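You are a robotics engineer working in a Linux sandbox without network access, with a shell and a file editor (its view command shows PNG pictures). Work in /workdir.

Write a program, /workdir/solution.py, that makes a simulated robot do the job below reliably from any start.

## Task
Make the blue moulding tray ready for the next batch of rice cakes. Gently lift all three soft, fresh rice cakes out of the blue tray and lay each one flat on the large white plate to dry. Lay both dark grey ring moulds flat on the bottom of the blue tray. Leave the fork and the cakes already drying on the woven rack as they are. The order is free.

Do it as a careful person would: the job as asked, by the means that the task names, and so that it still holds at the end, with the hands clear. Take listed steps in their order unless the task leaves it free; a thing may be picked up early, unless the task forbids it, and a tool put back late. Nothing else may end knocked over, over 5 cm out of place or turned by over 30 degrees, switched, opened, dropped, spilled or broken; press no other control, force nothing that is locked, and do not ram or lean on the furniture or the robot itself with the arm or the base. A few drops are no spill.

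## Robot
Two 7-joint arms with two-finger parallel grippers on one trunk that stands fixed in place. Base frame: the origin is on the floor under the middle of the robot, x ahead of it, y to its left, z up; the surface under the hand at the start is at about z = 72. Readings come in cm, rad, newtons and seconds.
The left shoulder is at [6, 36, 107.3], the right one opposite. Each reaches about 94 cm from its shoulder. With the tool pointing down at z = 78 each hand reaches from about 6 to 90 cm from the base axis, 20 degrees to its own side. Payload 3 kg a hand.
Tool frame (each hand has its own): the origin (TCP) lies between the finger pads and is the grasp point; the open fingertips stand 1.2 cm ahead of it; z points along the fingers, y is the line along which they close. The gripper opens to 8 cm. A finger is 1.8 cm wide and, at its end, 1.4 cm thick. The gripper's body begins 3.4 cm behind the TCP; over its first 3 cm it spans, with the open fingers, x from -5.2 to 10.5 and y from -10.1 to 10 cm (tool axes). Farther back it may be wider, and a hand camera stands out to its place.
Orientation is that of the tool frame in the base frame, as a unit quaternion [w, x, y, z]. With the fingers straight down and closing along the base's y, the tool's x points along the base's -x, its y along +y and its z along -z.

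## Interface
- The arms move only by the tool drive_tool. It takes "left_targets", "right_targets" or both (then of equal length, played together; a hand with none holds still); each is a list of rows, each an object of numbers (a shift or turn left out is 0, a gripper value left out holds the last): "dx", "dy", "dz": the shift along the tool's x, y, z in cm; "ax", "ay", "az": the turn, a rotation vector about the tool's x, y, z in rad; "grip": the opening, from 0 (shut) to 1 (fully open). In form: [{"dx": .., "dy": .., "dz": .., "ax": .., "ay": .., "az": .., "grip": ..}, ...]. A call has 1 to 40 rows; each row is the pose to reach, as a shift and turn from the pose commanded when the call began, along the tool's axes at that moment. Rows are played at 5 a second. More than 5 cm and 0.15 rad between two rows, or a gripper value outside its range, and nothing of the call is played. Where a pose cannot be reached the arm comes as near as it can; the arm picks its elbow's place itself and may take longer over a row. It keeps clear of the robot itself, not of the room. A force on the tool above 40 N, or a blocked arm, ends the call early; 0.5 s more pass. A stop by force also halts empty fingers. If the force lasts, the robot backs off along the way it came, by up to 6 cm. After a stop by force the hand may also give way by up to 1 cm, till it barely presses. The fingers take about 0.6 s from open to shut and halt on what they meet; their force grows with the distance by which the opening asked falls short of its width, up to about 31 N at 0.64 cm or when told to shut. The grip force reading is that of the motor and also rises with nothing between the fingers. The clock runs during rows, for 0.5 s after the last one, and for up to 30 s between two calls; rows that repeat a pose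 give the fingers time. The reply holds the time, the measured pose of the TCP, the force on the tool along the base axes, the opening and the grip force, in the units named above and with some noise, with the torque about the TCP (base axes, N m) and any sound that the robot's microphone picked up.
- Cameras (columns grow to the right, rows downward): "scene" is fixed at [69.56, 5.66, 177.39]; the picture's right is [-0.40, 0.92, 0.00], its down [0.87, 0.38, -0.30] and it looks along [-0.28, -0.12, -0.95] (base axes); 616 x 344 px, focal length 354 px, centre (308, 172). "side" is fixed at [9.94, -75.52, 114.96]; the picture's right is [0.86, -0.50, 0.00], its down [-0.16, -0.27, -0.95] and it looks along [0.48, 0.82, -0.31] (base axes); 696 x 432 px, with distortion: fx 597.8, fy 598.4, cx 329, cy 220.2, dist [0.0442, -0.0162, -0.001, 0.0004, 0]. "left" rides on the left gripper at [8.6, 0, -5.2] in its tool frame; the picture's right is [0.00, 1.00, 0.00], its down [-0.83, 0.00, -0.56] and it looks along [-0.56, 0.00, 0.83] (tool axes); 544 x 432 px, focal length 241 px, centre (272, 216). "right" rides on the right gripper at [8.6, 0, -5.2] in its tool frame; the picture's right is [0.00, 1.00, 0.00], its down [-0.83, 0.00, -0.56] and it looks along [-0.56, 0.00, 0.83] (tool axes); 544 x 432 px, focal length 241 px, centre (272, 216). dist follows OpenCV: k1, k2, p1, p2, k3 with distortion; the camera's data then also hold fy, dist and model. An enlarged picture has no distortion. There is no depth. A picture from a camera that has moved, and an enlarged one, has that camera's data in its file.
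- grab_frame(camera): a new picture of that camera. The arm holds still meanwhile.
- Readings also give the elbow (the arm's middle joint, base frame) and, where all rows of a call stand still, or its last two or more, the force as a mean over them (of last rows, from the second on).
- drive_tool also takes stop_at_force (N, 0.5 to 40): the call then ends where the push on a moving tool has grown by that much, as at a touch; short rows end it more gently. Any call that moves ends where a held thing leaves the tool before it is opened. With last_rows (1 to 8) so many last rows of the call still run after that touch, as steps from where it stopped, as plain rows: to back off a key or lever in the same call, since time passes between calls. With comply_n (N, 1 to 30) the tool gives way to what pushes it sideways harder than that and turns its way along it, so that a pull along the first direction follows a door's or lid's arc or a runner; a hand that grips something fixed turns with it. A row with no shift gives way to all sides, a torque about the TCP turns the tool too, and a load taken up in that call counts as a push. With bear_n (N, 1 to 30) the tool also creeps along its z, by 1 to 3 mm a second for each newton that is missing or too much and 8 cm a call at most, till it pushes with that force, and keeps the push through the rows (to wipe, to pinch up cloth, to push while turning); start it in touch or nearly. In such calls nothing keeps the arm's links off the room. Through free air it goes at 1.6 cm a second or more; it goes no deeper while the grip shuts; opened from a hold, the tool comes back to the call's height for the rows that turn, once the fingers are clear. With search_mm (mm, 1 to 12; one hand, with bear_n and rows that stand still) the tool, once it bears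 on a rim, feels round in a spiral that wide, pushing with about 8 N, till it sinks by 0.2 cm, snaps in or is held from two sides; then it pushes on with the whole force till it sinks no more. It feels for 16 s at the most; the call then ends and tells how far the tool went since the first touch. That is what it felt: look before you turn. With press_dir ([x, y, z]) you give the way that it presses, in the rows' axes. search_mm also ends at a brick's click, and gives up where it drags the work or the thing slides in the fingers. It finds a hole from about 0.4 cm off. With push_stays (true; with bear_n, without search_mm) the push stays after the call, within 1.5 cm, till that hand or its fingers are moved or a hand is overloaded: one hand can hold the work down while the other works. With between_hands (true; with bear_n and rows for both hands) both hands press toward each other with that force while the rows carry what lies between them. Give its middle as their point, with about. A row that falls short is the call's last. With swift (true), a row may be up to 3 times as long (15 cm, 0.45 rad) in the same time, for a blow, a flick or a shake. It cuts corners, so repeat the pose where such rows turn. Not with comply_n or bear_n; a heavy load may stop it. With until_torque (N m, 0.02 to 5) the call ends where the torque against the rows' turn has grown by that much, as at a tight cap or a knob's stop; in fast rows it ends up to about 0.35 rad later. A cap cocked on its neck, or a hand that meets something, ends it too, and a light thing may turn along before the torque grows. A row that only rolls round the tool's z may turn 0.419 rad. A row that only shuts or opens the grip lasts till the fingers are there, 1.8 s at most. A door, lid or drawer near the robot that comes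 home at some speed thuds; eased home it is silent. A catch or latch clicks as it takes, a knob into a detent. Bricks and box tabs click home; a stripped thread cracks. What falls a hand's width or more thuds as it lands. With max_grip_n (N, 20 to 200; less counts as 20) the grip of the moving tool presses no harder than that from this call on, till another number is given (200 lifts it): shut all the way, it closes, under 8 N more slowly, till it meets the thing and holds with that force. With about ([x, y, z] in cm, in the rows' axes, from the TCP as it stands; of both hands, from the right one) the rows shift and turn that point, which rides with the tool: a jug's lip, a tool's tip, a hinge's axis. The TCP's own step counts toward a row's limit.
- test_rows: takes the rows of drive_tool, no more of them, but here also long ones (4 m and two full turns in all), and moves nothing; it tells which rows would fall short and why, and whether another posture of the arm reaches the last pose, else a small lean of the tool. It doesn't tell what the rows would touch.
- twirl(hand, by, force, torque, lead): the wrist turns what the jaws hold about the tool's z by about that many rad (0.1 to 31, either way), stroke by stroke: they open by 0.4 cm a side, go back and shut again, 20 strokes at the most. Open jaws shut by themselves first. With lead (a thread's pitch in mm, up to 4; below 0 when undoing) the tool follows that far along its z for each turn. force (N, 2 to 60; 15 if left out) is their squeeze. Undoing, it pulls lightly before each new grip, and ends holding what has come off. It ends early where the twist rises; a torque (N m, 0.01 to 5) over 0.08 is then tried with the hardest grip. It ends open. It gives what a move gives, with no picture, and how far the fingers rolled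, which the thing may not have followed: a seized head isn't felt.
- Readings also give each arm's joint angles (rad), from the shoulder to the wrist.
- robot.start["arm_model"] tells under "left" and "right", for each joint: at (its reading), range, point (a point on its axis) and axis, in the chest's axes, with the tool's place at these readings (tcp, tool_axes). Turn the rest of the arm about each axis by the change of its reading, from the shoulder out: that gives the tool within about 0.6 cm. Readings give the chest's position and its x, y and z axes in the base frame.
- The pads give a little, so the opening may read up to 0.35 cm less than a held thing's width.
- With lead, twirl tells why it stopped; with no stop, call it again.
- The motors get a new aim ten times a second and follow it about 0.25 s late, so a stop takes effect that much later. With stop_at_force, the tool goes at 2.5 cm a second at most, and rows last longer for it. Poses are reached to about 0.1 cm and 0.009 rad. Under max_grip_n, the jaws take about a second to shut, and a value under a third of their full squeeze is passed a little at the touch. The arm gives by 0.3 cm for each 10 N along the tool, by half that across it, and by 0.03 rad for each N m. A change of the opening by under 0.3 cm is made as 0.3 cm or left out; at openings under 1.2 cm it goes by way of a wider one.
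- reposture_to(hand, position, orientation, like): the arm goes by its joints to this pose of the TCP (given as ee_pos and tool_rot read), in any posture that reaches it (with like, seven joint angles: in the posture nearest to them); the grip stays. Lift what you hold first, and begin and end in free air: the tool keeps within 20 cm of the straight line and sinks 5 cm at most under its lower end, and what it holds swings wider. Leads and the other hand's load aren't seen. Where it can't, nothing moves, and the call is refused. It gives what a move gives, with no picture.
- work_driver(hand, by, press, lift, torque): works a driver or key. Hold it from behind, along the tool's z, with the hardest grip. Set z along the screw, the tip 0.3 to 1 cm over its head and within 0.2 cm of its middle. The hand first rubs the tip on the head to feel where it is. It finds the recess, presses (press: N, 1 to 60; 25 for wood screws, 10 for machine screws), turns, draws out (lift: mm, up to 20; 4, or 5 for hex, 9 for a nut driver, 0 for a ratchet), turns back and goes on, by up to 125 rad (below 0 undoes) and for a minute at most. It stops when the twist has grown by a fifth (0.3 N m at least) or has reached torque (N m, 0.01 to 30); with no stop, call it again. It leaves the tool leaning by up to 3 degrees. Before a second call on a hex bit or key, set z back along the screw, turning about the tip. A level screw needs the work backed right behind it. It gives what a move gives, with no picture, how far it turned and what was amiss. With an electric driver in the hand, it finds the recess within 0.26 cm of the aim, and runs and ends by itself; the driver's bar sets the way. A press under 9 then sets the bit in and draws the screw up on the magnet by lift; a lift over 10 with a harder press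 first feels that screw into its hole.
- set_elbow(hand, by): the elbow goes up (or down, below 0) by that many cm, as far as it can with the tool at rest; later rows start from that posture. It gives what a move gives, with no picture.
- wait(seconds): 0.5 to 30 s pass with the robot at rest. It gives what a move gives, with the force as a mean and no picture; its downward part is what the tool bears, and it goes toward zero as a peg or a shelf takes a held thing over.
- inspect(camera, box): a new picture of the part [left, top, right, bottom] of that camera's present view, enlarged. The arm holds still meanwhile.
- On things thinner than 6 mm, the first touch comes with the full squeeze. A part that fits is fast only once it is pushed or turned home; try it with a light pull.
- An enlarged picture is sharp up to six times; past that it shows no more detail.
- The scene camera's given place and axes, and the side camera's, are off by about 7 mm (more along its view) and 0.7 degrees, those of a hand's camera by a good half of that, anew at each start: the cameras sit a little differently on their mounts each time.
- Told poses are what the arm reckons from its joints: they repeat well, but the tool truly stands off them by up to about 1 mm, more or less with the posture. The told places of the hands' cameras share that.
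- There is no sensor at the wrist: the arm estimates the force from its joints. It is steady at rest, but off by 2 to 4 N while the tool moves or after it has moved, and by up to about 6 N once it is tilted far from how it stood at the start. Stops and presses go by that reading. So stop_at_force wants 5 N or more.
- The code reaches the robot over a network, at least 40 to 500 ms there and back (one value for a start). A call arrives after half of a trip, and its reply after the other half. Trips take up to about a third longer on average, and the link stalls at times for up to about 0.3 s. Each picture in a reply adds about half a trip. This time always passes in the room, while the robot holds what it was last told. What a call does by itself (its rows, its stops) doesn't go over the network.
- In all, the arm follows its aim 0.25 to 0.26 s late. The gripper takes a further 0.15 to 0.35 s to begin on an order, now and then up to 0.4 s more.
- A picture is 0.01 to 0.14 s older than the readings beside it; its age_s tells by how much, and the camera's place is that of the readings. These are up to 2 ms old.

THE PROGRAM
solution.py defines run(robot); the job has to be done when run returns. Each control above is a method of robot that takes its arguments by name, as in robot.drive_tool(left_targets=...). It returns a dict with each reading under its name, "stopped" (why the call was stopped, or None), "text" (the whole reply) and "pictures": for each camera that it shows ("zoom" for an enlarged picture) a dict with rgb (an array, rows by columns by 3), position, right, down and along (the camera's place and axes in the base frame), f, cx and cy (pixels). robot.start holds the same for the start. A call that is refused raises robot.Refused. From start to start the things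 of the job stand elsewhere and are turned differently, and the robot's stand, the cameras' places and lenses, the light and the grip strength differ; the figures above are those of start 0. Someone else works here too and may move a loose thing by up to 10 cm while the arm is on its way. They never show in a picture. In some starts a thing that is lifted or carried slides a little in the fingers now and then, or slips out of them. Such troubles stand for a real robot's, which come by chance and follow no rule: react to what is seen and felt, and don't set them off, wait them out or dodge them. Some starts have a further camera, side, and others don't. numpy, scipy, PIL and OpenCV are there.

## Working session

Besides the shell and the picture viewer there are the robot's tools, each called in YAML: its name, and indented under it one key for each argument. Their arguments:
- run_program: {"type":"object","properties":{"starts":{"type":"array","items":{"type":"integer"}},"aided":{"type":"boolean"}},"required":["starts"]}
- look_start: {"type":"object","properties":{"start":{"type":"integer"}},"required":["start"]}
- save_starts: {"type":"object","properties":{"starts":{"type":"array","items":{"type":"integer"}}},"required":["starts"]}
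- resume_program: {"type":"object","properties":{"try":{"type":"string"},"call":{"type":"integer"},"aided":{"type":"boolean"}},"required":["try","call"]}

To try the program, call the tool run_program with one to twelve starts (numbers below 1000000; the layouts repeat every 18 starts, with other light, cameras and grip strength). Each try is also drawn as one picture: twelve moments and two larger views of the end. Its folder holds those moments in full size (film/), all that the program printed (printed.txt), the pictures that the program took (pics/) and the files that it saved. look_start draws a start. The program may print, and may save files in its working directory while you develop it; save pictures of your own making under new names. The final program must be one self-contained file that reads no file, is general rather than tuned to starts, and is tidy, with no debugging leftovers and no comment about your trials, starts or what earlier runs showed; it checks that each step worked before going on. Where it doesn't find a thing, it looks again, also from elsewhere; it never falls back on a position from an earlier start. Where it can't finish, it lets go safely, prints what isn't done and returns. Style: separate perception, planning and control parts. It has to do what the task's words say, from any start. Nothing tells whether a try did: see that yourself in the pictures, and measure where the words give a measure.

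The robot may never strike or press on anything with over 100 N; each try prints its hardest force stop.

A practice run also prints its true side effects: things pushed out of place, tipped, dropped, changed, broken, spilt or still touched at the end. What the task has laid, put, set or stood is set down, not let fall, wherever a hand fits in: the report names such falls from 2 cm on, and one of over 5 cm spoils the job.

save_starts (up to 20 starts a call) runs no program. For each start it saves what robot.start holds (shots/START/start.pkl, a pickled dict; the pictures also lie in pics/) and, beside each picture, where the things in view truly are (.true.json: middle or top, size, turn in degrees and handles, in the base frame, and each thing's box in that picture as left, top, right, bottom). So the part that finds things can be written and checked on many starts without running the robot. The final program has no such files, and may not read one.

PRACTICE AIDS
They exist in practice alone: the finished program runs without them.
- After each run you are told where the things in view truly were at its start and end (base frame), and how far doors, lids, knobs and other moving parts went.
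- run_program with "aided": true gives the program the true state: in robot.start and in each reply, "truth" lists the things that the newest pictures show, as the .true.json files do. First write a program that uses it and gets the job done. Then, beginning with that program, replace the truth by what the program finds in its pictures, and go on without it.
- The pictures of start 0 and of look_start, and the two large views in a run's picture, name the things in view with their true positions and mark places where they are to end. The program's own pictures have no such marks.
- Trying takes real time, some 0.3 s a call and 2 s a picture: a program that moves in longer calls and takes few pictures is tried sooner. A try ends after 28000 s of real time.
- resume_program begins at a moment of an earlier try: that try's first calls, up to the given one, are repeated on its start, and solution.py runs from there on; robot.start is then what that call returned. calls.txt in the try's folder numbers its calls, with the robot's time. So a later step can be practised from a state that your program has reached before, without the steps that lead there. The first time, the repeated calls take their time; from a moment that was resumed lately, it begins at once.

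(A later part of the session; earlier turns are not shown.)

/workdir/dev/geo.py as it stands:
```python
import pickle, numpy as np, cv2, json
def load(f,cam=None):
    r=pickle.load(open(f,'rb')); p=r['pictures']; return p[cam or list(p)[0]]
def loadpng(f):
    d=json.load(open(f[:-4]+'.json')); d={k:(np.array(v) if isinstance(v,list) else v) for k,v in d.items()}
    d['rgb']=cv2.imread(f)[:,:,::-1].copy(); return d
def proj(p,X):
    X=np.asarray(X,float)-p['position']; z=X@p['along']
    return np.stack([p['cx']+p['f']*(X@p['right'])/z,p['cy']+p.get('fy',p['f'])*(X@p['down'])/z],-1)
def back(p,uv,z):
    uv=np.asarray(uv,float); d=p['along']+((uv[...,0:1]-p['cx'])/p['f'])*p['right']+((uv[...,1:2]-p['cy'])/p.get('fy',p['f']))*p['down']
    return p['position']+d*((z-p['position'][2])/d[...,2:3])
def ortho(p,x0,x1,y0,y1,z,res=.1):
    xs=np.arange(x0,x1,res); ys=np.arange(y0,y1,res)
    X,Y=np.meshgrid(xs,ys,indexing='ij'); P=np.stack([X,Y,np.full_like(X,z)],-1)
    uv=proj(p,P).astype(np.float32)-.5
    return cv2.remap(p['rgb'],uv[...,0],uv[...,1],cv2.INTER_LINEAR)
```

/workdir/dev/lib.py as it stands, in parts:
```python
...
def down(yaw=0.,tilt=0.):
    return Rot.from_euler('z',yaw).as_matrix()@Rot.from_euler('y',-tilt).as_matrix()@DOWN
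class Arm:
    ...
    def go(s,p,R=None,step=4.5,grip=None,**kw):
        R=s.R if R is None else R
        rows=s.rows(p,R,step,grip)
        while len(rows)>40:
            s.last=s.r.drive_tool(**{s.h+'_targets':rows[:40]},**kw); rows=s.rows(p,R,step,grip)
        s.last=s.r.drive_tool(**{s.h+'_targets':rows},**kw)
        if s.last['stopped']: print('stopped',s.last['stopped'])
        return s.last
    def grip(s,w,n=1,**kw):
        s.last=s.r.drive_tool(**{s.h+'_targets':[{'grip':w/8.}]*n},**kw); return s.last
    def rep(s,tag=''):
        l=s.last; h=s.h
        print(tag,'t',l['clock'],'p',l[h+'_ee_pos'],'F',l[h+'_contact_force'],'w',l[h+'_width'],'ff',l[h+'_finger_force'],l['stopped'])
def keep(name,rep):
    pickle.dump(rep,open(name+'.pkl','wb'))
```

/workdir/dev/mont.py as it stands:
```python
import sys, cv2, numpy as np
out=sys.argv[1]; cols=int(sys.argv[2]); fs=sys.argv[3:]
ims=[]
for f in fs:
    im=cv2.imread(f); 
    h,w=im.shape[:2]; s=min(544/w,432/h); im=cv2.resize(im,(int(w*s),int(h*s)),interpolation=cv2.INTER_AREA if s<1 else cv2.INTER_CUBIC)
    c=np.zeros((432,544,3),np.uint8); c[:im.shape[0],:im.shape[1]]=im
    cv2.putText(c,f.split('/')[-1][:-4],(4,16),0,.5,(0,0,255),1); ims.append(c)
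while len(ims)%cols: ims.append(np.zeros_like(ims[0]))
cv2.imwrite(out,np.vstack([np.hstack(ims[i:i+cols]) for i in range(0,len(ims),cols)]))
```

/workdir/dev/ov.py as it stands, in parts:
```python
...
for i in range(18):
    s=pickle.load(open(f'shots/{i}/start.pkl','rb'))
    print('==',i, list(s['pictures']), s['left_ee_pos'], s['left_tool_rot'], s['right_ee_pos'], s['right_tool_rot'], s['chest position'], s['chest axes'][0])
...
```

run_program:
  starts: [0]
  aided: true

```text
start 0: the program ran to its end; ended at 78 s after 61 calls; force stops 0; side effects: none; picture: runs/003_start0/film.png
truly, at the start (base frame, cm): fresh rice cake middle [33.3, -3.2, 73.0]; dinner plate middle [65.2, -6.1, 73.2], turned -171.0 degrees; fresh rice cake middle [39.4, -5.2, 73.0]; fresh rice cake middle [38.7, 5.1, 73.0]; ring mould middle [57.8, 18.1, 72.6], turned 65.0 degrees; blue tray top [33.8, 2.1, 72.3], turned -89.0 degrees; ring mould middle [69.0, 18.6, 72.6], turned -34.0 degrees; drying rice cake middle [55.6, 34.0, 72.7], turned -154.0 degrees; drying rice cake middle [55.7, 28.1, 72.7], turned 67.0 degrees; drying rice cake middle [49.4, 29.3, 72.7], turned -82.0 degrees; drying rice cake middle [49.2, 35.1, 72.7], turned 144.0 degrees; drying rice cake middle [62.1, 34.2, 72.7], turned -110.0 degrees; drying rice cake middle [62.0, 28.6, 72.7], turned 154.0 degrees; drying rice cake middle [55.3, 40.2, 72.7], turned -164.0 degrees; drying rice cake middle [49.0, 41.0, 72.7], turned -48.0 degrees; drying rice cake middle [43.5, 30.5, 72.8], turned 43.0 degrees
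truly, at the end (base frame, cm): fresh rice cake middle [33.4, -3.1, 73.0]; dinner plate middle [66.5, 0.4, 73.2], turned -172.0 degrees; fresh rice cake middle [39.4, -5.1, 73.0]; fresh rice cake middle [38.7, 5.1, 73.0]; ring mould middle [57.8, 18.1, 72.6], turned 65.0 degrees; blue tray top [33.9, 2.1, 72.3], turned -89.0 degrees; ring mould middle [69.0, 18.6, 72.6], turned -34.0 degrees; blue moulding tray middle [33.9, 2.1, 74.6], turned -89.0 degrees; fork middle [30.1, 8.1, 72.9], turned -64.0 degrees; drying rice cake middle [31.9, 28.7, 72.7], turned 157.0 degrees; drying rice cake middle [37.6, 29.7, 72.7], turned 112.0 degrees; drying rice cake middle [43.5, 30.5, 72.8], turned 43.0 degrees; drying rice cake middle [26.3, 28.0, 72.8], turned 130.0 degrees; drying rice cake middle [49.4, 29.3, 72.7], turned -82.0 degrees; drying rice cake middle [55.7, 28.1, 72.7], turned 67.0 degrees; drying rice cake middle [33.2, 34.4, 72.7], turned -80.0 degrees
 0.1, 0.7] w 3.08 ff 0.7 None
   wait t 64.5 p [38.64, 5.06, 73.69] F [0.0, 0.2, 0.7] w 3.08 ff 0.4 None
[([33.4, -3.1, 73.0], 74.0, [[35.0, -1.2, 72.6], [31.9, -1.0, 72.9], [31.1, -4.1, 72.6], [34.9, -5.2, 72.9]]), ([39.4, -5.1, 73.0], 74.1, [[41.7, -6.4, 72.8], [40.2, -2.8, 72.4], [37.0, -4.9, 72.7], [38.3, -7.3, 72.8]]), ([38.7, 5.1, 73.0], 74.2, [[40.4, 3.6, 73.3], [40.9, 6.1, 72.8], [36.1, 6.0, 72.9], [36.6, 3.6, 73.3]])]
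w2.8 t 65.7 p [38.64, 5.06, 73.69] F [0.1, 0.1, 0.7] w 2.7 ff 1.0 None
   wait t 67.2 p [38.64, 5.06, 73.69] F [0.1, 0.2, 0.7] w 2.7 ff 0.8 None
[([33.4, -3.1, 73.0], 74.0, [[35.0, -1.2, 72.6], [31.9, -1.0, 72.9], [31.1, -4.1, 72.6], [34.9, -5.2, 72.9]]), ([39.4, -5.1, 73.0], 74.1, [[41.7, -6.4, 72.8], [40.2, -2.8, 72.4], [37.0, -4.9, 72.7], [38.3, -7.3, 72.8]]), ([38.7, 5.1, 73.0], 74.1, [[40.4, 3.7, 73.3], [40.9, 6.1, 72.8], [36.1, 6.0, 72.9], [36.7, 3.6, 73.3]])]
w2.4 t 68.3 p [38.64, 5.06, 73.69] F [0.1, 0.2, 0.7] w 2.32 ff 1.0 None
   wait t 69.9 p [38.65, 5.06, 73.69] F [0.1, 0.2, 0.7] w 2.32 ff 0.2 None
[([33.4, -3.1, 73.0], 74.0, [[35.0, -1.2, 72.6], [31.9, -1.0, 72.9], [31.1, -4.1, 72.6], [34.9, -5.2, 72.9]]), ([39.4, -5.1, 73.0], 74.1, [[41.7, -6.4, 72.8], [40.2, -2.8, 72.4], [37.0, -4.9, 72.7], [38.3, -7.3, 72.8]]), ([38.7, 5.1, 73.0], 74.1, [[40.9, 4.2, 72.9], [40.8, 6.2, 72.8], [36.1, 6.0, 72.9], [36.7, 3.6, 73.3]])]
w2.0 t 71.2 p [38.65, 5.06, 73.69] F [0.1, 0.2, 0.8] w 1.94 ff 1.0 None
   wait t 72.8 p [38.65, 5.06, 73.69] F [0.2, 0.1, 0.6] w 1.94 ff 0.9 None
[([33.4, -3.1, 73.0], 74.0, [[35.0, -1.2, 72.6], [31.9, -1.0, 72.9], [31.1, -4.1, 72.6], [34.9, -5.2, 72.9]]), ([39.4, -5.1, 73.0], 74.1, [[41.7, -6.4, 72.8], [40.2, -2.8, 72.4], [37.0, -4.9, 72.7], [38.3, -7.3, 72.8]]), ([38.7, 5.1, 73.0], 74.1, [[40.9, 4.2, 72.9], [40.8, 6.2, 72.8], [36.1, 6.0, 72.9], [36.4, 4.0, 72.8]])]
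[([33.4, -3.1, 73.0], 74.0, [[35.0, -1.2, 72.6], [31.9, -1.0, 72.9], [31.1, -4.1, 72.6], [34.9, -5.2, 72.9]]), ([39.4, -5.1, 73.0], 74.1, [[41.7, -6.4, 72.8], [40.2, -2.8, 72.4], [37.0, -4.9, 72.7], [38.3, -7.3, 72.8]]), ([38.7, 5.1, 73.0], 74.1, [[40.8, 4.2, 72.9], [40.8, 6.2, 72.8], [36.2, 6.0, 72.9], [36.4, 4.0, 72.8]])]
[([33.4, -3.1, 73.0], 74.0, [[35.0, -1.2, 72.6], [31.9, -1.0, 72.9], [31.1, -4.1, 72.6], [34.9, -5.2, 72.9]]), ([39.4, -5.1, 73.0], 74.1, [[41.7, -6.4, 72.8], [40.2, -2.8, 72.4], [37.0, -4.9, 72.7], [38.3, -7.3, 72.8]]), ([38.7, 5.1, 73.0], 74.1, [[40.8, 4.2, 72.9], [40.8, 6.2, 72.8], [36.2, 6.0, 72.9], [36.4, 4.0, 72.8]])]
```

```bash
cd /workdir; cut -c1-130 runs/003_start0/printed.txt | grep -v "^\[("; P=runs/003_start0/pics; python3 dev/mont.py dev/m.png 4 $P/0[1-9]*_right.png
```

```text
stopped stopped in row 15 (right hand): the force on the tool changed by as much as was asked; the commanded pose now lies on the 
plate centre t 8.0 p [65.21, -6.06, 73.85] F [0.4, -1.2, 1.7] w 0.0 ff 23.4 stopped in row 15 (right hand): the force on the tool 
stopped stopped in row 4 (right hand): the force on the tool changed by as much as was asked; the commanded pose now lies on the r
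plate r5 t 11.4 p [60.2, -6.07, 75.32] F [0.5, 0.3, 3.1] w 0.0 ff 22.2 stopped in row 4 (right hand): the force on the tool change
stopped stopped in row 7 (right hand): the force on the tool changed by as much as was asked; the commanded pose now lies on the r
plate r7 t 14.9 p [58.28, -6.14, 75.51] F [0.5, -1.0, 2.6] w 0.0 ff 22.5 stopped in row 7 (right hand): the force on the tool chan
stopped stopped in row 12 (right hand): the force on the tool changed by as much as was asked; the commanded pose now lies on the 
plate r10 t 19.4 p [55.27, -6.0, 75.71] F [0.0, -0.5, 1.0] w 0.0 ff 22.5 stopped in row 12 (right hand): the force on the tool cha
stopped stopped in row 27 (right hand): the force on the tool changed by as much as was asked; the commanded pose now lies on the 
plate r12.8 t 27.2 p [52.42, -6.1, 73.23] F [-0.9, -1.5, 2.4] w 0.0 ff 22.7 stopped in row 27 (right hand): the force on the tool 
stopped stopped in row 10 (right hand): the force on the tool changed by as much as was asked; the commanded pose now lies on the 
rack t 33.2 p [54.91, 10.04, 73.8] F [0.2, -0.3, 2.0] w 0.0 ff 22.5 stopped in row 10 (right hand): the force on the tool changed 
stopped stopped in row 12 (right hand): the force on the tool changed by as much as was asked; the commanded pose now lies on the 
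tray rim t 39.2 p [47.42, 5.01, 78.43] F [-1.2, -1.3, -0.1] w 0.0 ff 23.2 stopped in row 12 (right hand): the force on the tool ch
stopped stopped in row 10 (right hand): the force on the tool changed by as much as was asked; the commanded pose now lies on the 
tray floor t 45.1 p [37.03, 11.0, 73.77] F [-1.4, 0.3, 2.0] w 0.0 ff 22.7 stopped in row 10 (right hand): the force on the tool ch
 t 49.5 p [38.66, 5.05, 73.68] F [0.1, 0.1, 0.7] w 8.02 ff 0.0 None
w4.8 t 50.7 p [38.65, 5.06, 73.69] F [0.0, 0.4, 0.8] w 4.79 ff 0.7 None
   wait t 52.2 p [38.65, 5.06, 73.69] F [0.0, 0.3, 0.7] w 4.79 ff 0.1 None
w4.4 t 54.2 p [38.64, 5.06, 73.69] F [0.0, 0.3, 0.8] w 4.22 ff 0.1 None
   wait t 55.8 p [38.64, 5.06, 73.69] F [0.0, 0.2, 0.7] w 4.33 ff 0.0 None
w4.0 t 57.1 p [38.65, 5.06, 73.69] F [0.0, 0.1, 0.7] w 3.84 ff 0.3 None
   wait t 58.7 p [38.64, 5.06, 73.69] F [0.0, 0.2, 0.7] w 3.84 ff 0.1 None
w3.6 t 60.1 p [38.64, 5.06, 73.69] F [0.0, 0.1, 0.7] w 3.53 ff 0.3 None
   wait t 61.6 p [38.64, 5.06, 73.69] F [0.1, 0.2, 0.7] w 3.53 ff 0.2 None
w3.2 t 63.0 p [38.65, 5.06, 73.69] F [0.1, 0.1, 0.7] w 3.08 ff 0.7 None
   wait t 64.5 p [38.64, 5.06, 73.69] F [0.0, 0.2, 0.7] w 3.08 ff 0.4 None
w2.8 t 65.7 p [38.64, 5.06, 73.69] F [0.1, 0.1, 0.7] w 2.7 ff 1.0 None
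   wait t 67.2 p [38.64, 5.06, 73.69] F [0.1, 0.2, 0.7] w 2.7 ff 0.8 None
w2.4 t 68.3 p [38.64, 5.06, 73.69] F [0.1, 0.2, 0.7] w 2.32 ff 1.0 None
   wait t 69.9 p [38.65, 5.06, 73.69] F [0.1, 0.2, 0.7] w 2.32 ff 0.2 None
w2.0 t 71.2 p [38.65, 5.06, 73.69] F [0.1, 0.2, 0.8] w 1.94 ff 1.0 None
   wait t 72.8 p [38.65, 5.06, 73.69] F [0.2, 0.1, 0.6] w 1.94 ff 0.9 None
```

View /workdir/dev/m.png

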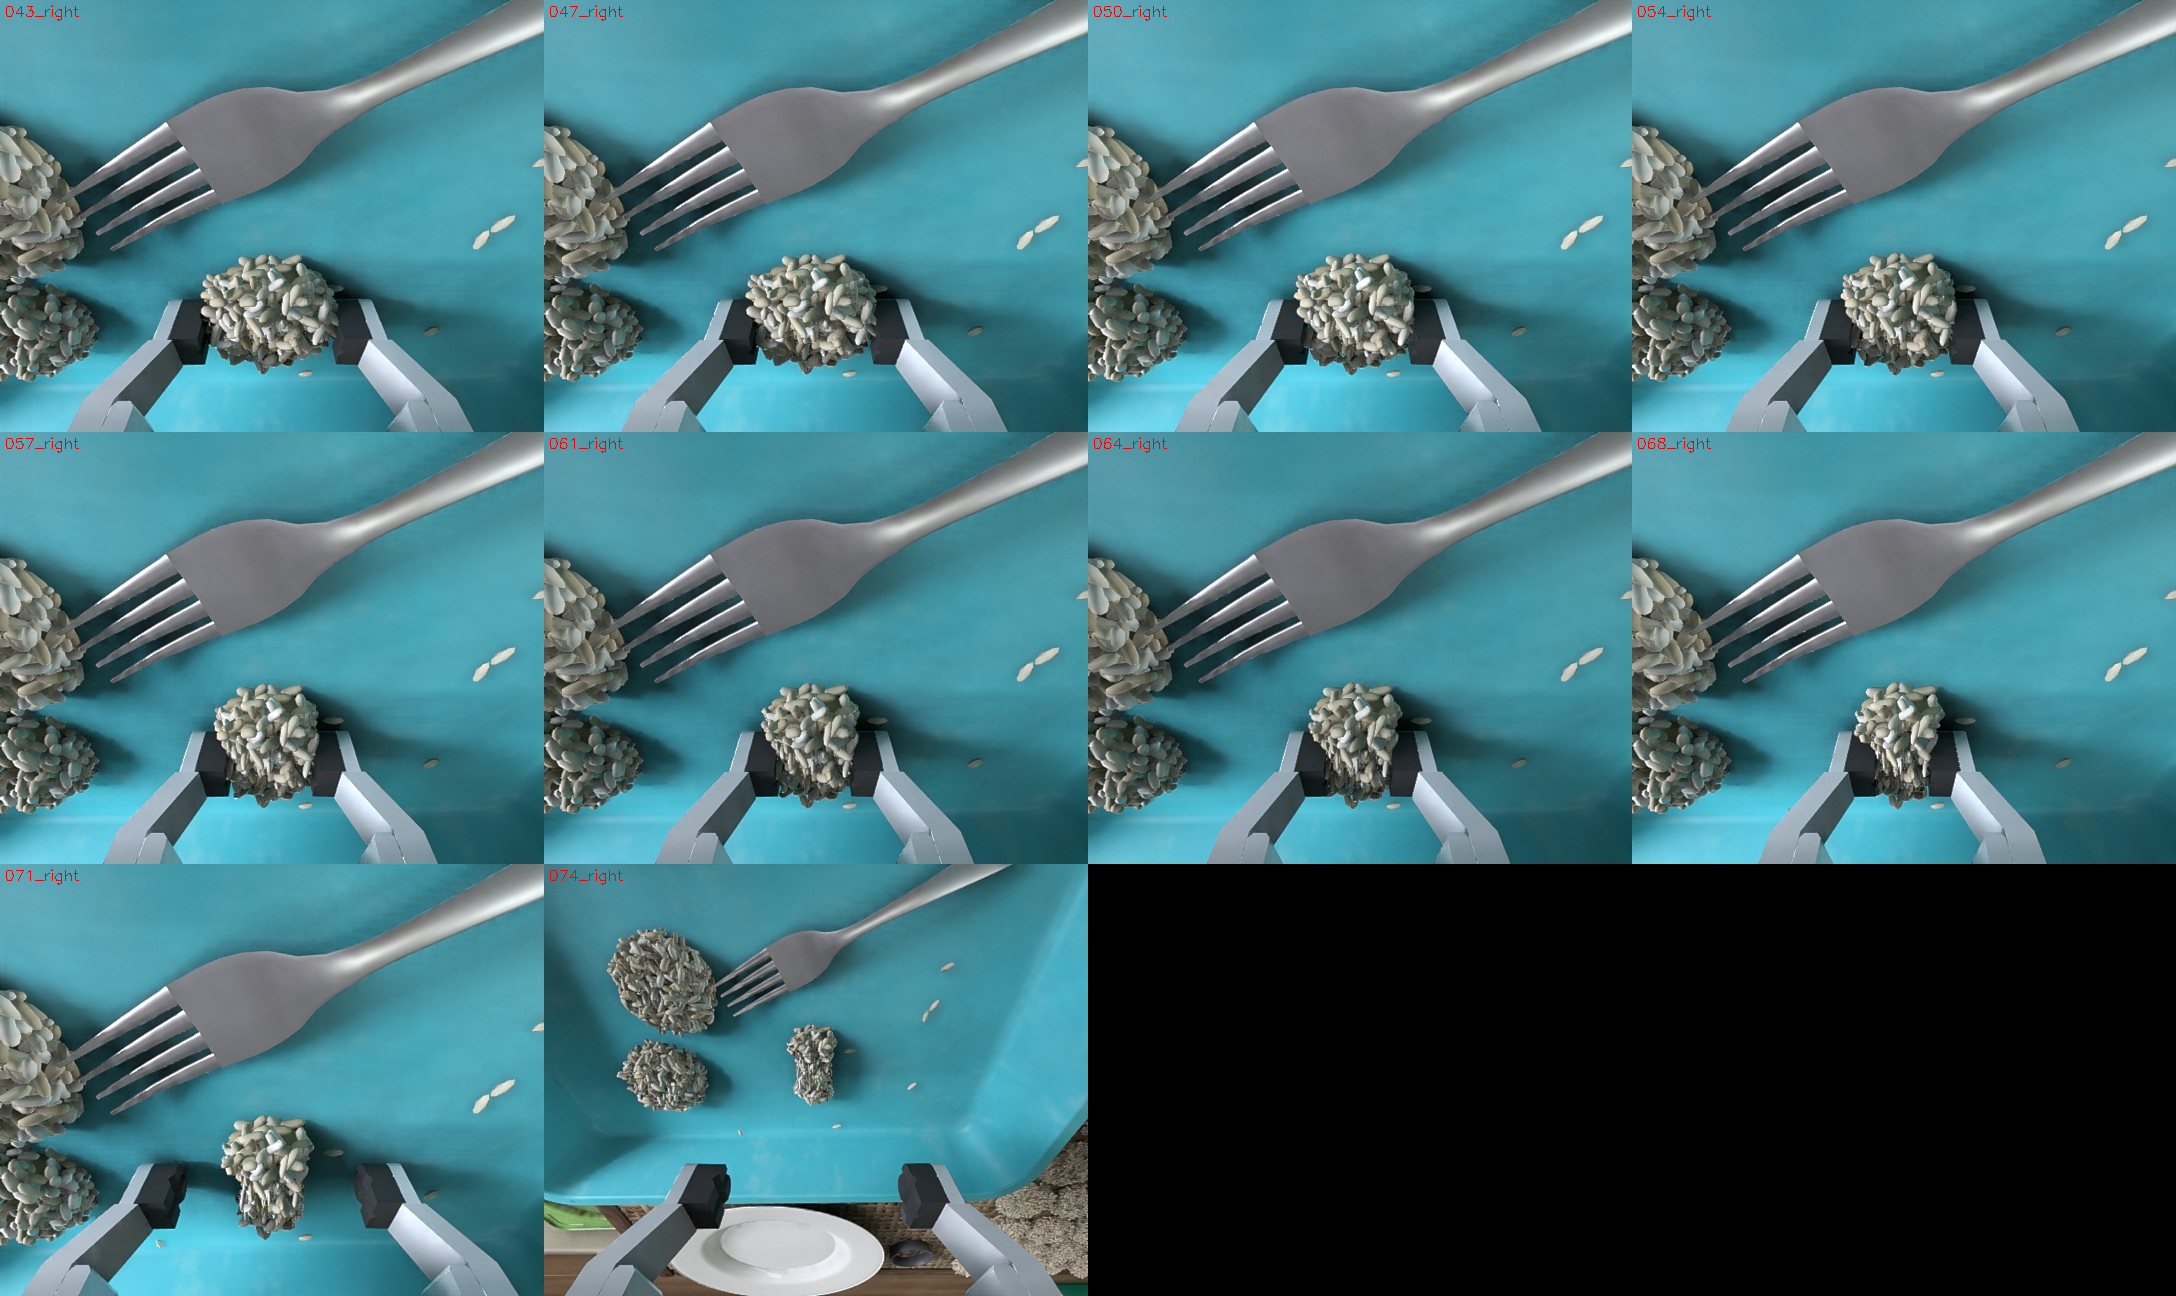

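View /workdir/runs/003_start0/film.png

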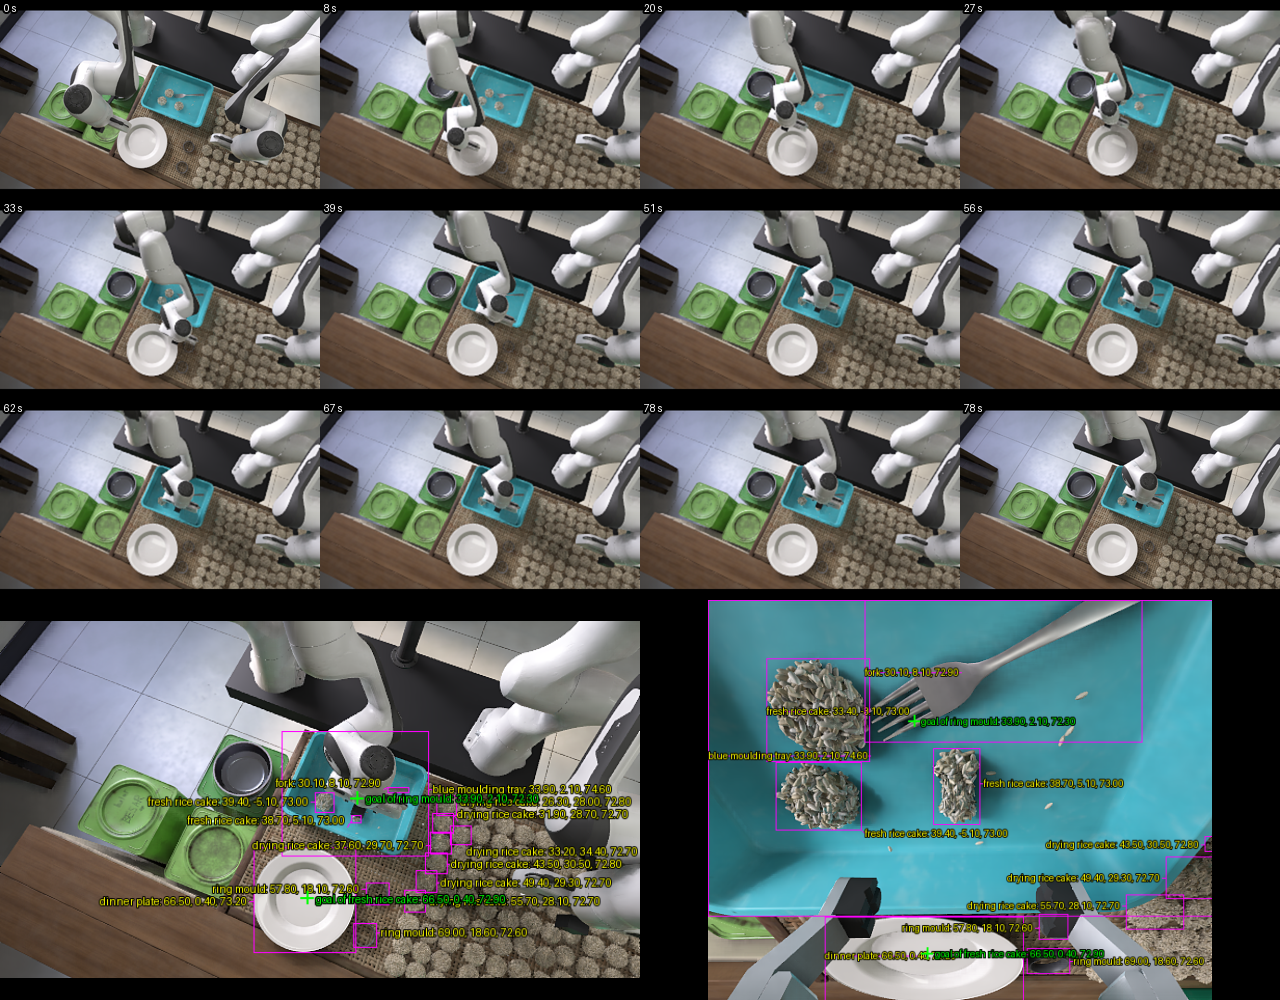

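```bash
cd /workdir; cat dev/lib.py > solution.py; cat >> solution.py <<'E'
def cakes(rep): return [(t['centre'],t['top_z'],t['corners']) for t in rep['truth'] if t['name']=='fresh rice cake']
def run(robot):
    st=robot.start
    a=Arm(robot,'right',st); l=Arm(robot,'left',st)
    l.go([50,45,105])
    for k,((x,y),yaw,ws) in enumerate((((38.7,5.1),0,(4.9,4.75,4.6,4.45)),((39.4,-5.2),0,(4.8,4.65,4.5)),((33.3,-3.2),1.57,(4.7,4.4)))):
        a.go([x,y,82],down(yaw),grip=7/8); 
        a.go([x,y,73.7],step=2); a.go([x,y,73.7]); a.rep('at'); keep('b%d'%k,robot.grab_frame(camera='right'))
        for w in ws:
            a.grip(w); a.rep('w%.2f'%w)
            a.last=robot.wait(seconds=.5); a.rep('   wait')
            a.go([x,y,75.2],step=.5); a.rep('   lifted')
            r=robot.grab_frame(camera='right'); keep('l%d_%.2f'%(k,w),r)
            c=min(cakes(r),key=lambda c:np.hypot(c[0][0]-x,c[0][1]-y)); print('     ',c)
            a.go([x,y,73.7],step=.5); a.grip(6.5)
            r=robot.grab_frame(camera='right'); keep('a%d_%.2f'%(k,w),r)
        if k==1:
            a.grip(4.5); a.go([x,y,82],step=2); a.go([40,10,82]); a.go([40,10,74.0],step=2); a.grip(6.5); x,y=40,10
        a.go([x,y,82])
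E
```

```text
(no output)
```

run_program:
  starts: [0]
  aided: true

```text
start 0: the program ran to its end; ended at 96 s after 84 calls; force stops 0; side effects: none; picture: runs/004_start0/film.png
truly, at the start (base frame, cm): fresh rice cake middle [33.3, -3.2, 73.0]; dinner plate middle [65.2, -6.1, 73.2], turned -171.0 degrees; fresh rice cake middle [39.4, -5.2, 73.0]; fresh rice cake middle [38.7, 5.1, 73.0]; ring mould middle [57.8, 18.1, 72.6], turned 65.0 degrees; blue tray top [33.8, 2.1, 72.3], turned -89.0 degrees; ring mould middle [69.0, 18.6, 72.6], turned -34.0 degrees; drying rice cake middle [55.6, 34.0, 72.7], turned -154.0 degrees; drying rice cake middle [55.7, 28.1, 72.7], turned 67.0 degrees; drying rice cake middle [49.4, 29.3, 72.7], turned -82.0 degrees; drying rice cake middle [49.2, 35.1, 72.7], turned 144.0 degrees; drying rice cake middle [62.1, 34.2, 72.7], turned -110.0 degrees; drying rice cake middle [62.0, 28.6, 72.7], turned 154.0 degrees; drying rice cake middle [55.3, 40.2, 72.7], turned -164.0 degrees; drying rice cake middle [49.0, 41.0, 72.7], turned -48.0 degrees; drying rice cake middle [43.5, 30.5, 72.8], turned 43.0 degrees
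truly, at the end (base frame, cm): fresh rice cake middle [33.3, -3.2, 73.0]; dinner plate middle [65.2, -6.1, 73.2], turned -171.0 degrees; fresh rice cake middle [39.6, -5.3, 72.9]; fresh rice cake middle [38.6, 4.4, 72.9]; ring mould middle [57.8, 18.1, 72.6], turned 65.0 degrees; blue tray top [33.8, 2.0, 72.3], turned -89.0 degrees; ring mould middle [69.0, 18.6, 72.6], turned -34.0 degrees; blue moulding tray middle [33.8, 2.0, 74.6], turned -89.0 degrees; fork middle [30.1, 8.1, 72.9], turned -64.0 degrees; drying rice cake middle [50.0, 46.6, 72.8], turned 173.0 degrees; drying rice cake middle [49.0, 41.0, 72.7], turned -48.0 degrees; drying rice cake middle [44.0, 46.9, 72.7], turned -128.0 degrees; drying rice cake middle [56.4, 46.4, 72.7], turned 97.0 degrees; drying rice cake middle [55.3, 40.2, 72.7], turned -164.0 degrees; drying rice cake middle [43.4, 41.4, 72.7], turned 30.0 degrees; drying rice cake middle [31.9, 28.7, 72.7], turned 157.0 degrees
.9] w 4.6 ff 0.1 None
   wait t 22.3 p [38.76, 5.15, 73.75] F [0.2, -0.1, 1.0] w 4.6 ff 0.4 None
   lifted t 23.5 p [38.73, 5.11, 75.18] F [1.0, -1.8, -1.5] w 4.6 ff 0.0 None
      ([38.7, 5.1, 73.0], 74.1, [[41.2, 5.0, 72.7], [37.7, 7.5, 73.1], [36.1, 5.0, 72.8], [38.5, 2.8, 73.0]])
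w4.45 t 27.4 p [38.67, 5.11, 73.73] F [1.3, 0.4, 2.3] w 4.41 ff 0.5 None
   wait t 28.4 p [38.67, 5.11, 73.73] F [1.2, 0.3, 2.3] w 4.41 ff 0.3 None
   lifted t 29.6 p [38.67, 5.1, 75.15] F [0.2, -1.4, -0.9] w 4.41 ff 0.3 None
      ([38.7, 5.1, 74.0], 75.1, [[39.9, 2.9, 73.9], [40.8, 6.1, 73.6], [37.1, 7.1, 74.0], [37.1, 2.9, 74.0]])
at t 37.1 p [39.36, -5.16, 73.69] F [-0.8, -0.8, 0.9] w 7.03 ff 0.1 None
w4.80 t 42.8 p [39.4, -5.25, 73.71] F [-0.9, -0.2, 2.5] w 4.83 ff 0.1 None
   wait t 43.9 p [39.4, -5.25, 73.71] F [-0.9, -0.3, 2.6] w 4.83 ff 0.1 None
   lifted t 45.1 p [39.41, -5.14, 75.19] F [-0.9, -0.9, -2.2] w 4.83 ff 0.1 None
      ([39.4, -5.2, 73.0], 74.1, [[41.7, -6.5, 72.8], [40.1, -2.9, 72.4], [36.9, -5.0, 72.7], [38.2, -7.4, 72.8]])
w4.65 t 48.9 p [39.38, -5.17, 73.71] F [0.5, 1.1, 1.9] w 4.64 ff 0.1 None
   wait t 50.0 p [39.38, -5.18, 73.71] F [0.4, 1.1, 1.8] w 4.64 ff 0.4 None
   lifted t 51.1 p [39.44, -5.23, 75.17] F [0.2, 0.4, -2.1] w 4.64 ff 0.0 None
      ([39.4, -5.2, 73.0], 74.1, [[41.7, -6.5, 72.8], [40.1, -2.9, 72.4], [36.9, -4.9, 72.7], [38.2, -7.3, 72.8]])
w4.50 t 59.4 p [39.39, -5.18, 73.75] F [-0.2, -0.5, 1.2] w 4.52 ff 0.2 None
   wait t 60.4 p [39.39, -5.18, 73.75] F [-0.2, -0.6, 1.2] w 4.52 ff 0.0 None
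   lifted t 61.6 p [39.39, -5.22, 75.16] F [-1.2, -0.4, -0.9] w 4.52 ff 0.1 None
      ([39.4, -5.2, 73.0], 74.1, [[41.7, -6.5, 72.8], [40.1, -2.9, 72.6], [37.0, -4.9, 72.7], [38.2, -7.3, 72.8]])
at t 77.5 p [33.35, -3.22, 73.75] F [-0.2, -1.5, 6.0] w 6.99 ff 0.1 None
w4.70 t 83.2 p [33.37, -3.21, 73.73] F [2.5, -2.2, 4.0] w 4.71 ff 0.0 None
   wait t 84.3 p [33.37, -3.21, 73.73] F [2.3, -2.2, 4.0] w 4.71 ff 0.4 None
   lifted t 85.5 p [33.19, -3.21, 75.03] F [0.7, 0.8, 0.2] w 4.71 ff 0.2 None
      ([33.2, -3.2, 73.7], 74.9, [[34.9, -1.2, 73.8], [31.8, -1.0, 73.7], [31.2, -4.4, 73.4], [34.7, -5.2, 73.2]])
w4.40 t 89.9 p [33.33, -3.2, 73.74] F [-1.6, -0.3, 1.3] w 4.41 ff 0.0 None
   wait t 91.0 p [33.33, -3.2, 73.74] F [-1.6, -0.3, 1.3] w 4.41 ff 0.1 None
   lifted t 92.1 p [33.31, -3.23, 75.15] F [0.5, 0.7, -0.1] w 4.41 ff 0.1 None
      ([33.3, -3.2, 74.1], 75.1, [[34.8, -5.2, 74.1], [35.0, -1.2, 73.7], [31.8, -1.0, 74.1], [31.2, -4.4, 73.6]])
```

```bash
cd /workdir; cut -c1-150 runs/004_start0/printed.txt; cat > dev/t2.py <<'E'
import sys,glob; sys.path.insert(0,'dev')
from geo import *
R='runs/004_start0/'
rows=[]
for k in range(3):
    fs=[R+'b%d.pkl'%k]
    for f in sorted(glob.glob(R+'l%d_*'%k))[::-1]: fs+=[f,f.replace('/l','/a')]
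    ims=[]
    for f in fs:
        im=load(f)['rgb'][220:400,162:382].copy(); cv2.putText(im,f.split('/')[-1][:-4],(2,14),0,.5,(255,0,0),1); ims.append(im)
    while len(ims)<9: ims.append(np.zeros_like(ims[0]))
    rows.append(np.hstack(ims))
cv2.imwrite('dev/m.png',np.vstack(rows)[:,:,::-1])
E
python3 dev/t2.py
```

```text
at t 6.3 p [38.73, 5.03, 73.68] F [0.9, -1.6, 1.2] w 6.99 ff 0.2 None
w4.90 t 7.7 p [38.73, 5.03, 73.68] F [1.0, -1.4, 1.1] w 4.9 ff 0.0 None
   wait t 8.7 p [38.73, 5.04, 73.68] F [0.9, -1.5, 1.1] w 4.9 ff 0.0 None
   lifted t 10.1 p [38.71, 5.09, 75.25] F [-0.1, -0.9, 1.6] w 4.9 ff 0.1 None
      ([38.7, 5.1, 73.0], 74.1, [[41.2, 5.0, 72.7], [37.7, 7.5, 73.2], [36.1, 5.0, 72.8], [38.5, 2.6, 73.3]])
w4.75 t 15.2 p [38.7, 5.12, 73.71] F [0.9, -0.5, -0.7] w 4.83 ff 0.1 None
   wait t 16.2 p [38.71, 5.12, 73.71] F [0.9, -0.5, -0.6] w 4.71 ff 0.1 None
   lifted t 17.4 p [38.63, 5.05, 75.15] F [-0.9, -0.3, -1.2] w 4.71 ff 0.1 None
      ([38.7, 5.1, 73.0], 74.1, [[41.2, 5.0, 72.7], [37.7, 7.5, 73.2], [36.1, 5.0, 72.8], [38.6, 2.7, 73.0]])
w4.60 t 21.2 p [38.76, 5.15, 73.75] F [0.2, 0.0, 0.9] w 4.6 ff 0.1 None
   wait t 22.3 p [38.76, 5.15, 73.75] F [0.2, -0.1, 1.0] w 4.6 ff 0.4 None
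   lifted t 23.5 p [38.73, 5.11, 75.18] F [1.0, -1.8, -1.5] w 4.6 ff 0.0 None
      ([38.7, 5.1, 73.0], 74.1, [[41.2, 5.0, 72.7], [37.7, 7.5, 73.1], [36.1, 5.0, 72.8], [38.5, 2.8, 73.0]])
w4.45 t 27.4 p [38.67, 5.11, 73.73] F [1.3, 0.4, 2.3] w 4.41 ff 0.5 None
   wait t 28.4 p [38.67, 5.11, 73.73] F [1.2, 0.3, 2.3] w 4.41 ff 0.3 None
   lifted t 29.6 p [38.67, 5.1, 75.15] F [0.2, -1.4, -0.9] w 4.41 ff 0.3 None
      ([38.7, 5.1, 74.0], 75.1, [[39.9, 2.9, 73.9], [40.8, 6.1, 73.6], [37.1, 7.1, 74.0], [37.1, 2.9, 74.0]])
at t 37.1 p [39.36, -5.16, 73.69] F [-0.8, -0.8, 0.9] w 7.03 ff 0.1 None
w4.80 t 42.8 p [39.4, -5.25, 73.71] F [-0.9, -0.2, 2.5] w 4.83 ff 0.1 None
   wait t 43.9 p [39.4, -5.25, 73.71] F [-0.9, -0.3, 2.6] w 4.83 ff 0.1 None
   lifted t 45.1 p [39.41, -5.14, 75.19] F [-0.9, -0.9, -2.2] w 4.83 ff 0.1 None
      ([39.4, -5.2, 73.0], 74.1, [[41.7, -6.5, 72.8], [40.1, -2.9, 72.4], [36.9, -5.0, 72.7], [38.2, -7.4, 72.8]])
w4.65 t 48.9 p [39.38, -5.17, 73.71] F [0.5, 1.1, 1.9] w 4.64 ff 0.1 None
   wait t 50.0 p [39.38, -5.18, 73.71] F [0.4, 1.1, 1.8] w 4.64 ff 0.4 None
   lifted t 51.1 p [39.44, -5.23, 75.17] F [0.2, 0.4, -2.1] w 4.64 ff 0.0 None
      ([39.4, -5.2, 73.0], 74.1, [[41.7, -6.5, 72.8], [40.1, -2.9, 72.4], [36.9, -4.9, 72.7], [38.2, -7.3, 72.8]])
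w4.50 t 59.4 p [39.39, -5.18, 73.75] F [-0.2, -0.5, 1.2] w 4.52 ff 0.2 None
   wait t 60.4 p [39.39, -5.18, 73.75] F [-0.2, -0.6, 1.2] w 4.52 ff 0.0 None
   lifted t 61.6 p [39.39, -5.22, 75.16] F [-1.2, -0.4, -0.9] w 4.52 ff 0.1 None
      ([39.4, -5.2, 73.0], 74.1, [[41.7, -6.5, 72.8], [40.1, -2.9, 72.6], [37.0, -4.9, 72.7], [38.2, -7.3, 72.8]])
at t 77.5 p [33.35, -3.22, 73.75] F [-0.2, -1.5, 6.0] w 6.99 ff 0.1 None
w4.70 t 83.2 p [33.37, -3.21, 73.73] F [2.5, -2.2, 4.0] w 4.71 ff 0.0 None
   wait t 84.3 p [33.37, -3.21, 73.73] F [2.3, -2.2, 4.0] w 4.71 ff 0.4 None
   lifted t 85.5 p [33.19, -3.21, 75.03] F [0.7, 0.8, 0.2] w 4.71 ff 0.2 None
      ([33.2, -3.2, 73.7], 74.9, [[34.9, -1.2, 73.8], [31.8, -1.0, 73.7], [31.2, -4.4, 73.4], [34.7, -5.2, 73.2]])
w4.40 t 89.9 p [33.33, -3.2, 73.74] F [-1.6, -0.3, 1.3] w 4.41 ff 0.0 None
   wait t 91.0 p [33.33, -3.2, 73.74] F [-1.6, -0.3, 1.3] w 4.41 ff 0.1 None
   lifted t 92.1 p [33.31, -3.23, 75.15] F [0.5, 0.7, -0.1] w 4.41 ff 0.1 None
      ([33.3, -3.2, 74.1], 75.1, [[34.8, -5.2, 74.1], [35.0, -1.2, 73.7], [31.8, -1.0, 74.1], [31.2, -4.4, 73.6]])
```

View /workdir/dev/m.png

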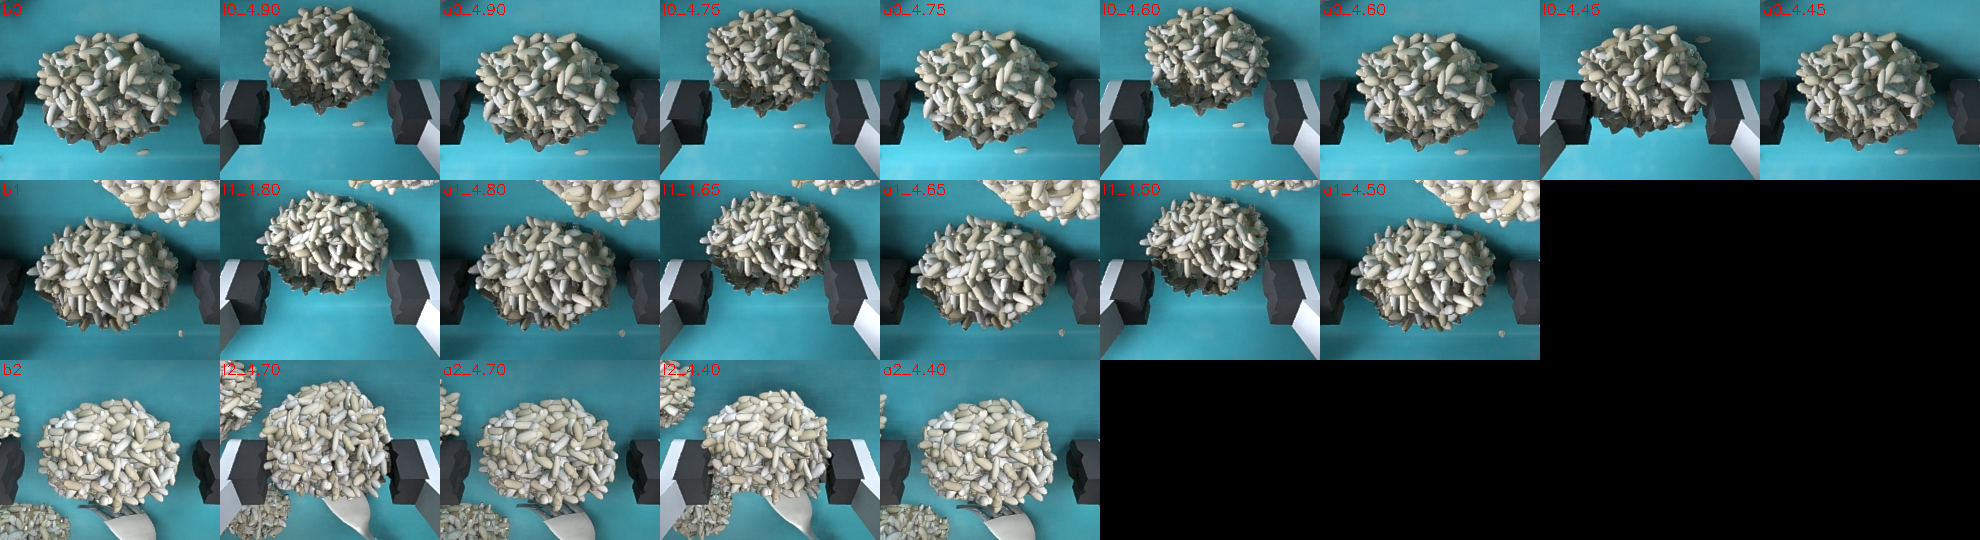

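```bash
cd /workdir; cat > dev/t3.py <<'E'
import sys,glob; sys.path.insert(0,'dev')
from geo import *
ims=[]
for i in range(18):
    im=load(f'shots/{i}/start.pkl','left')['rgb'][:380,:400].copy(); cv2.putText(im,str(i),(2,24),0,1,(255,0,0),2); ims.append(im)
cv2.imwrite('dev/m.png',np.vstack([np.hstack(ims[i:i+5]) for i in (0,5,10)])[:,:,::-1])
E
python3 dev/t3.py
```

```text
(no output)
```

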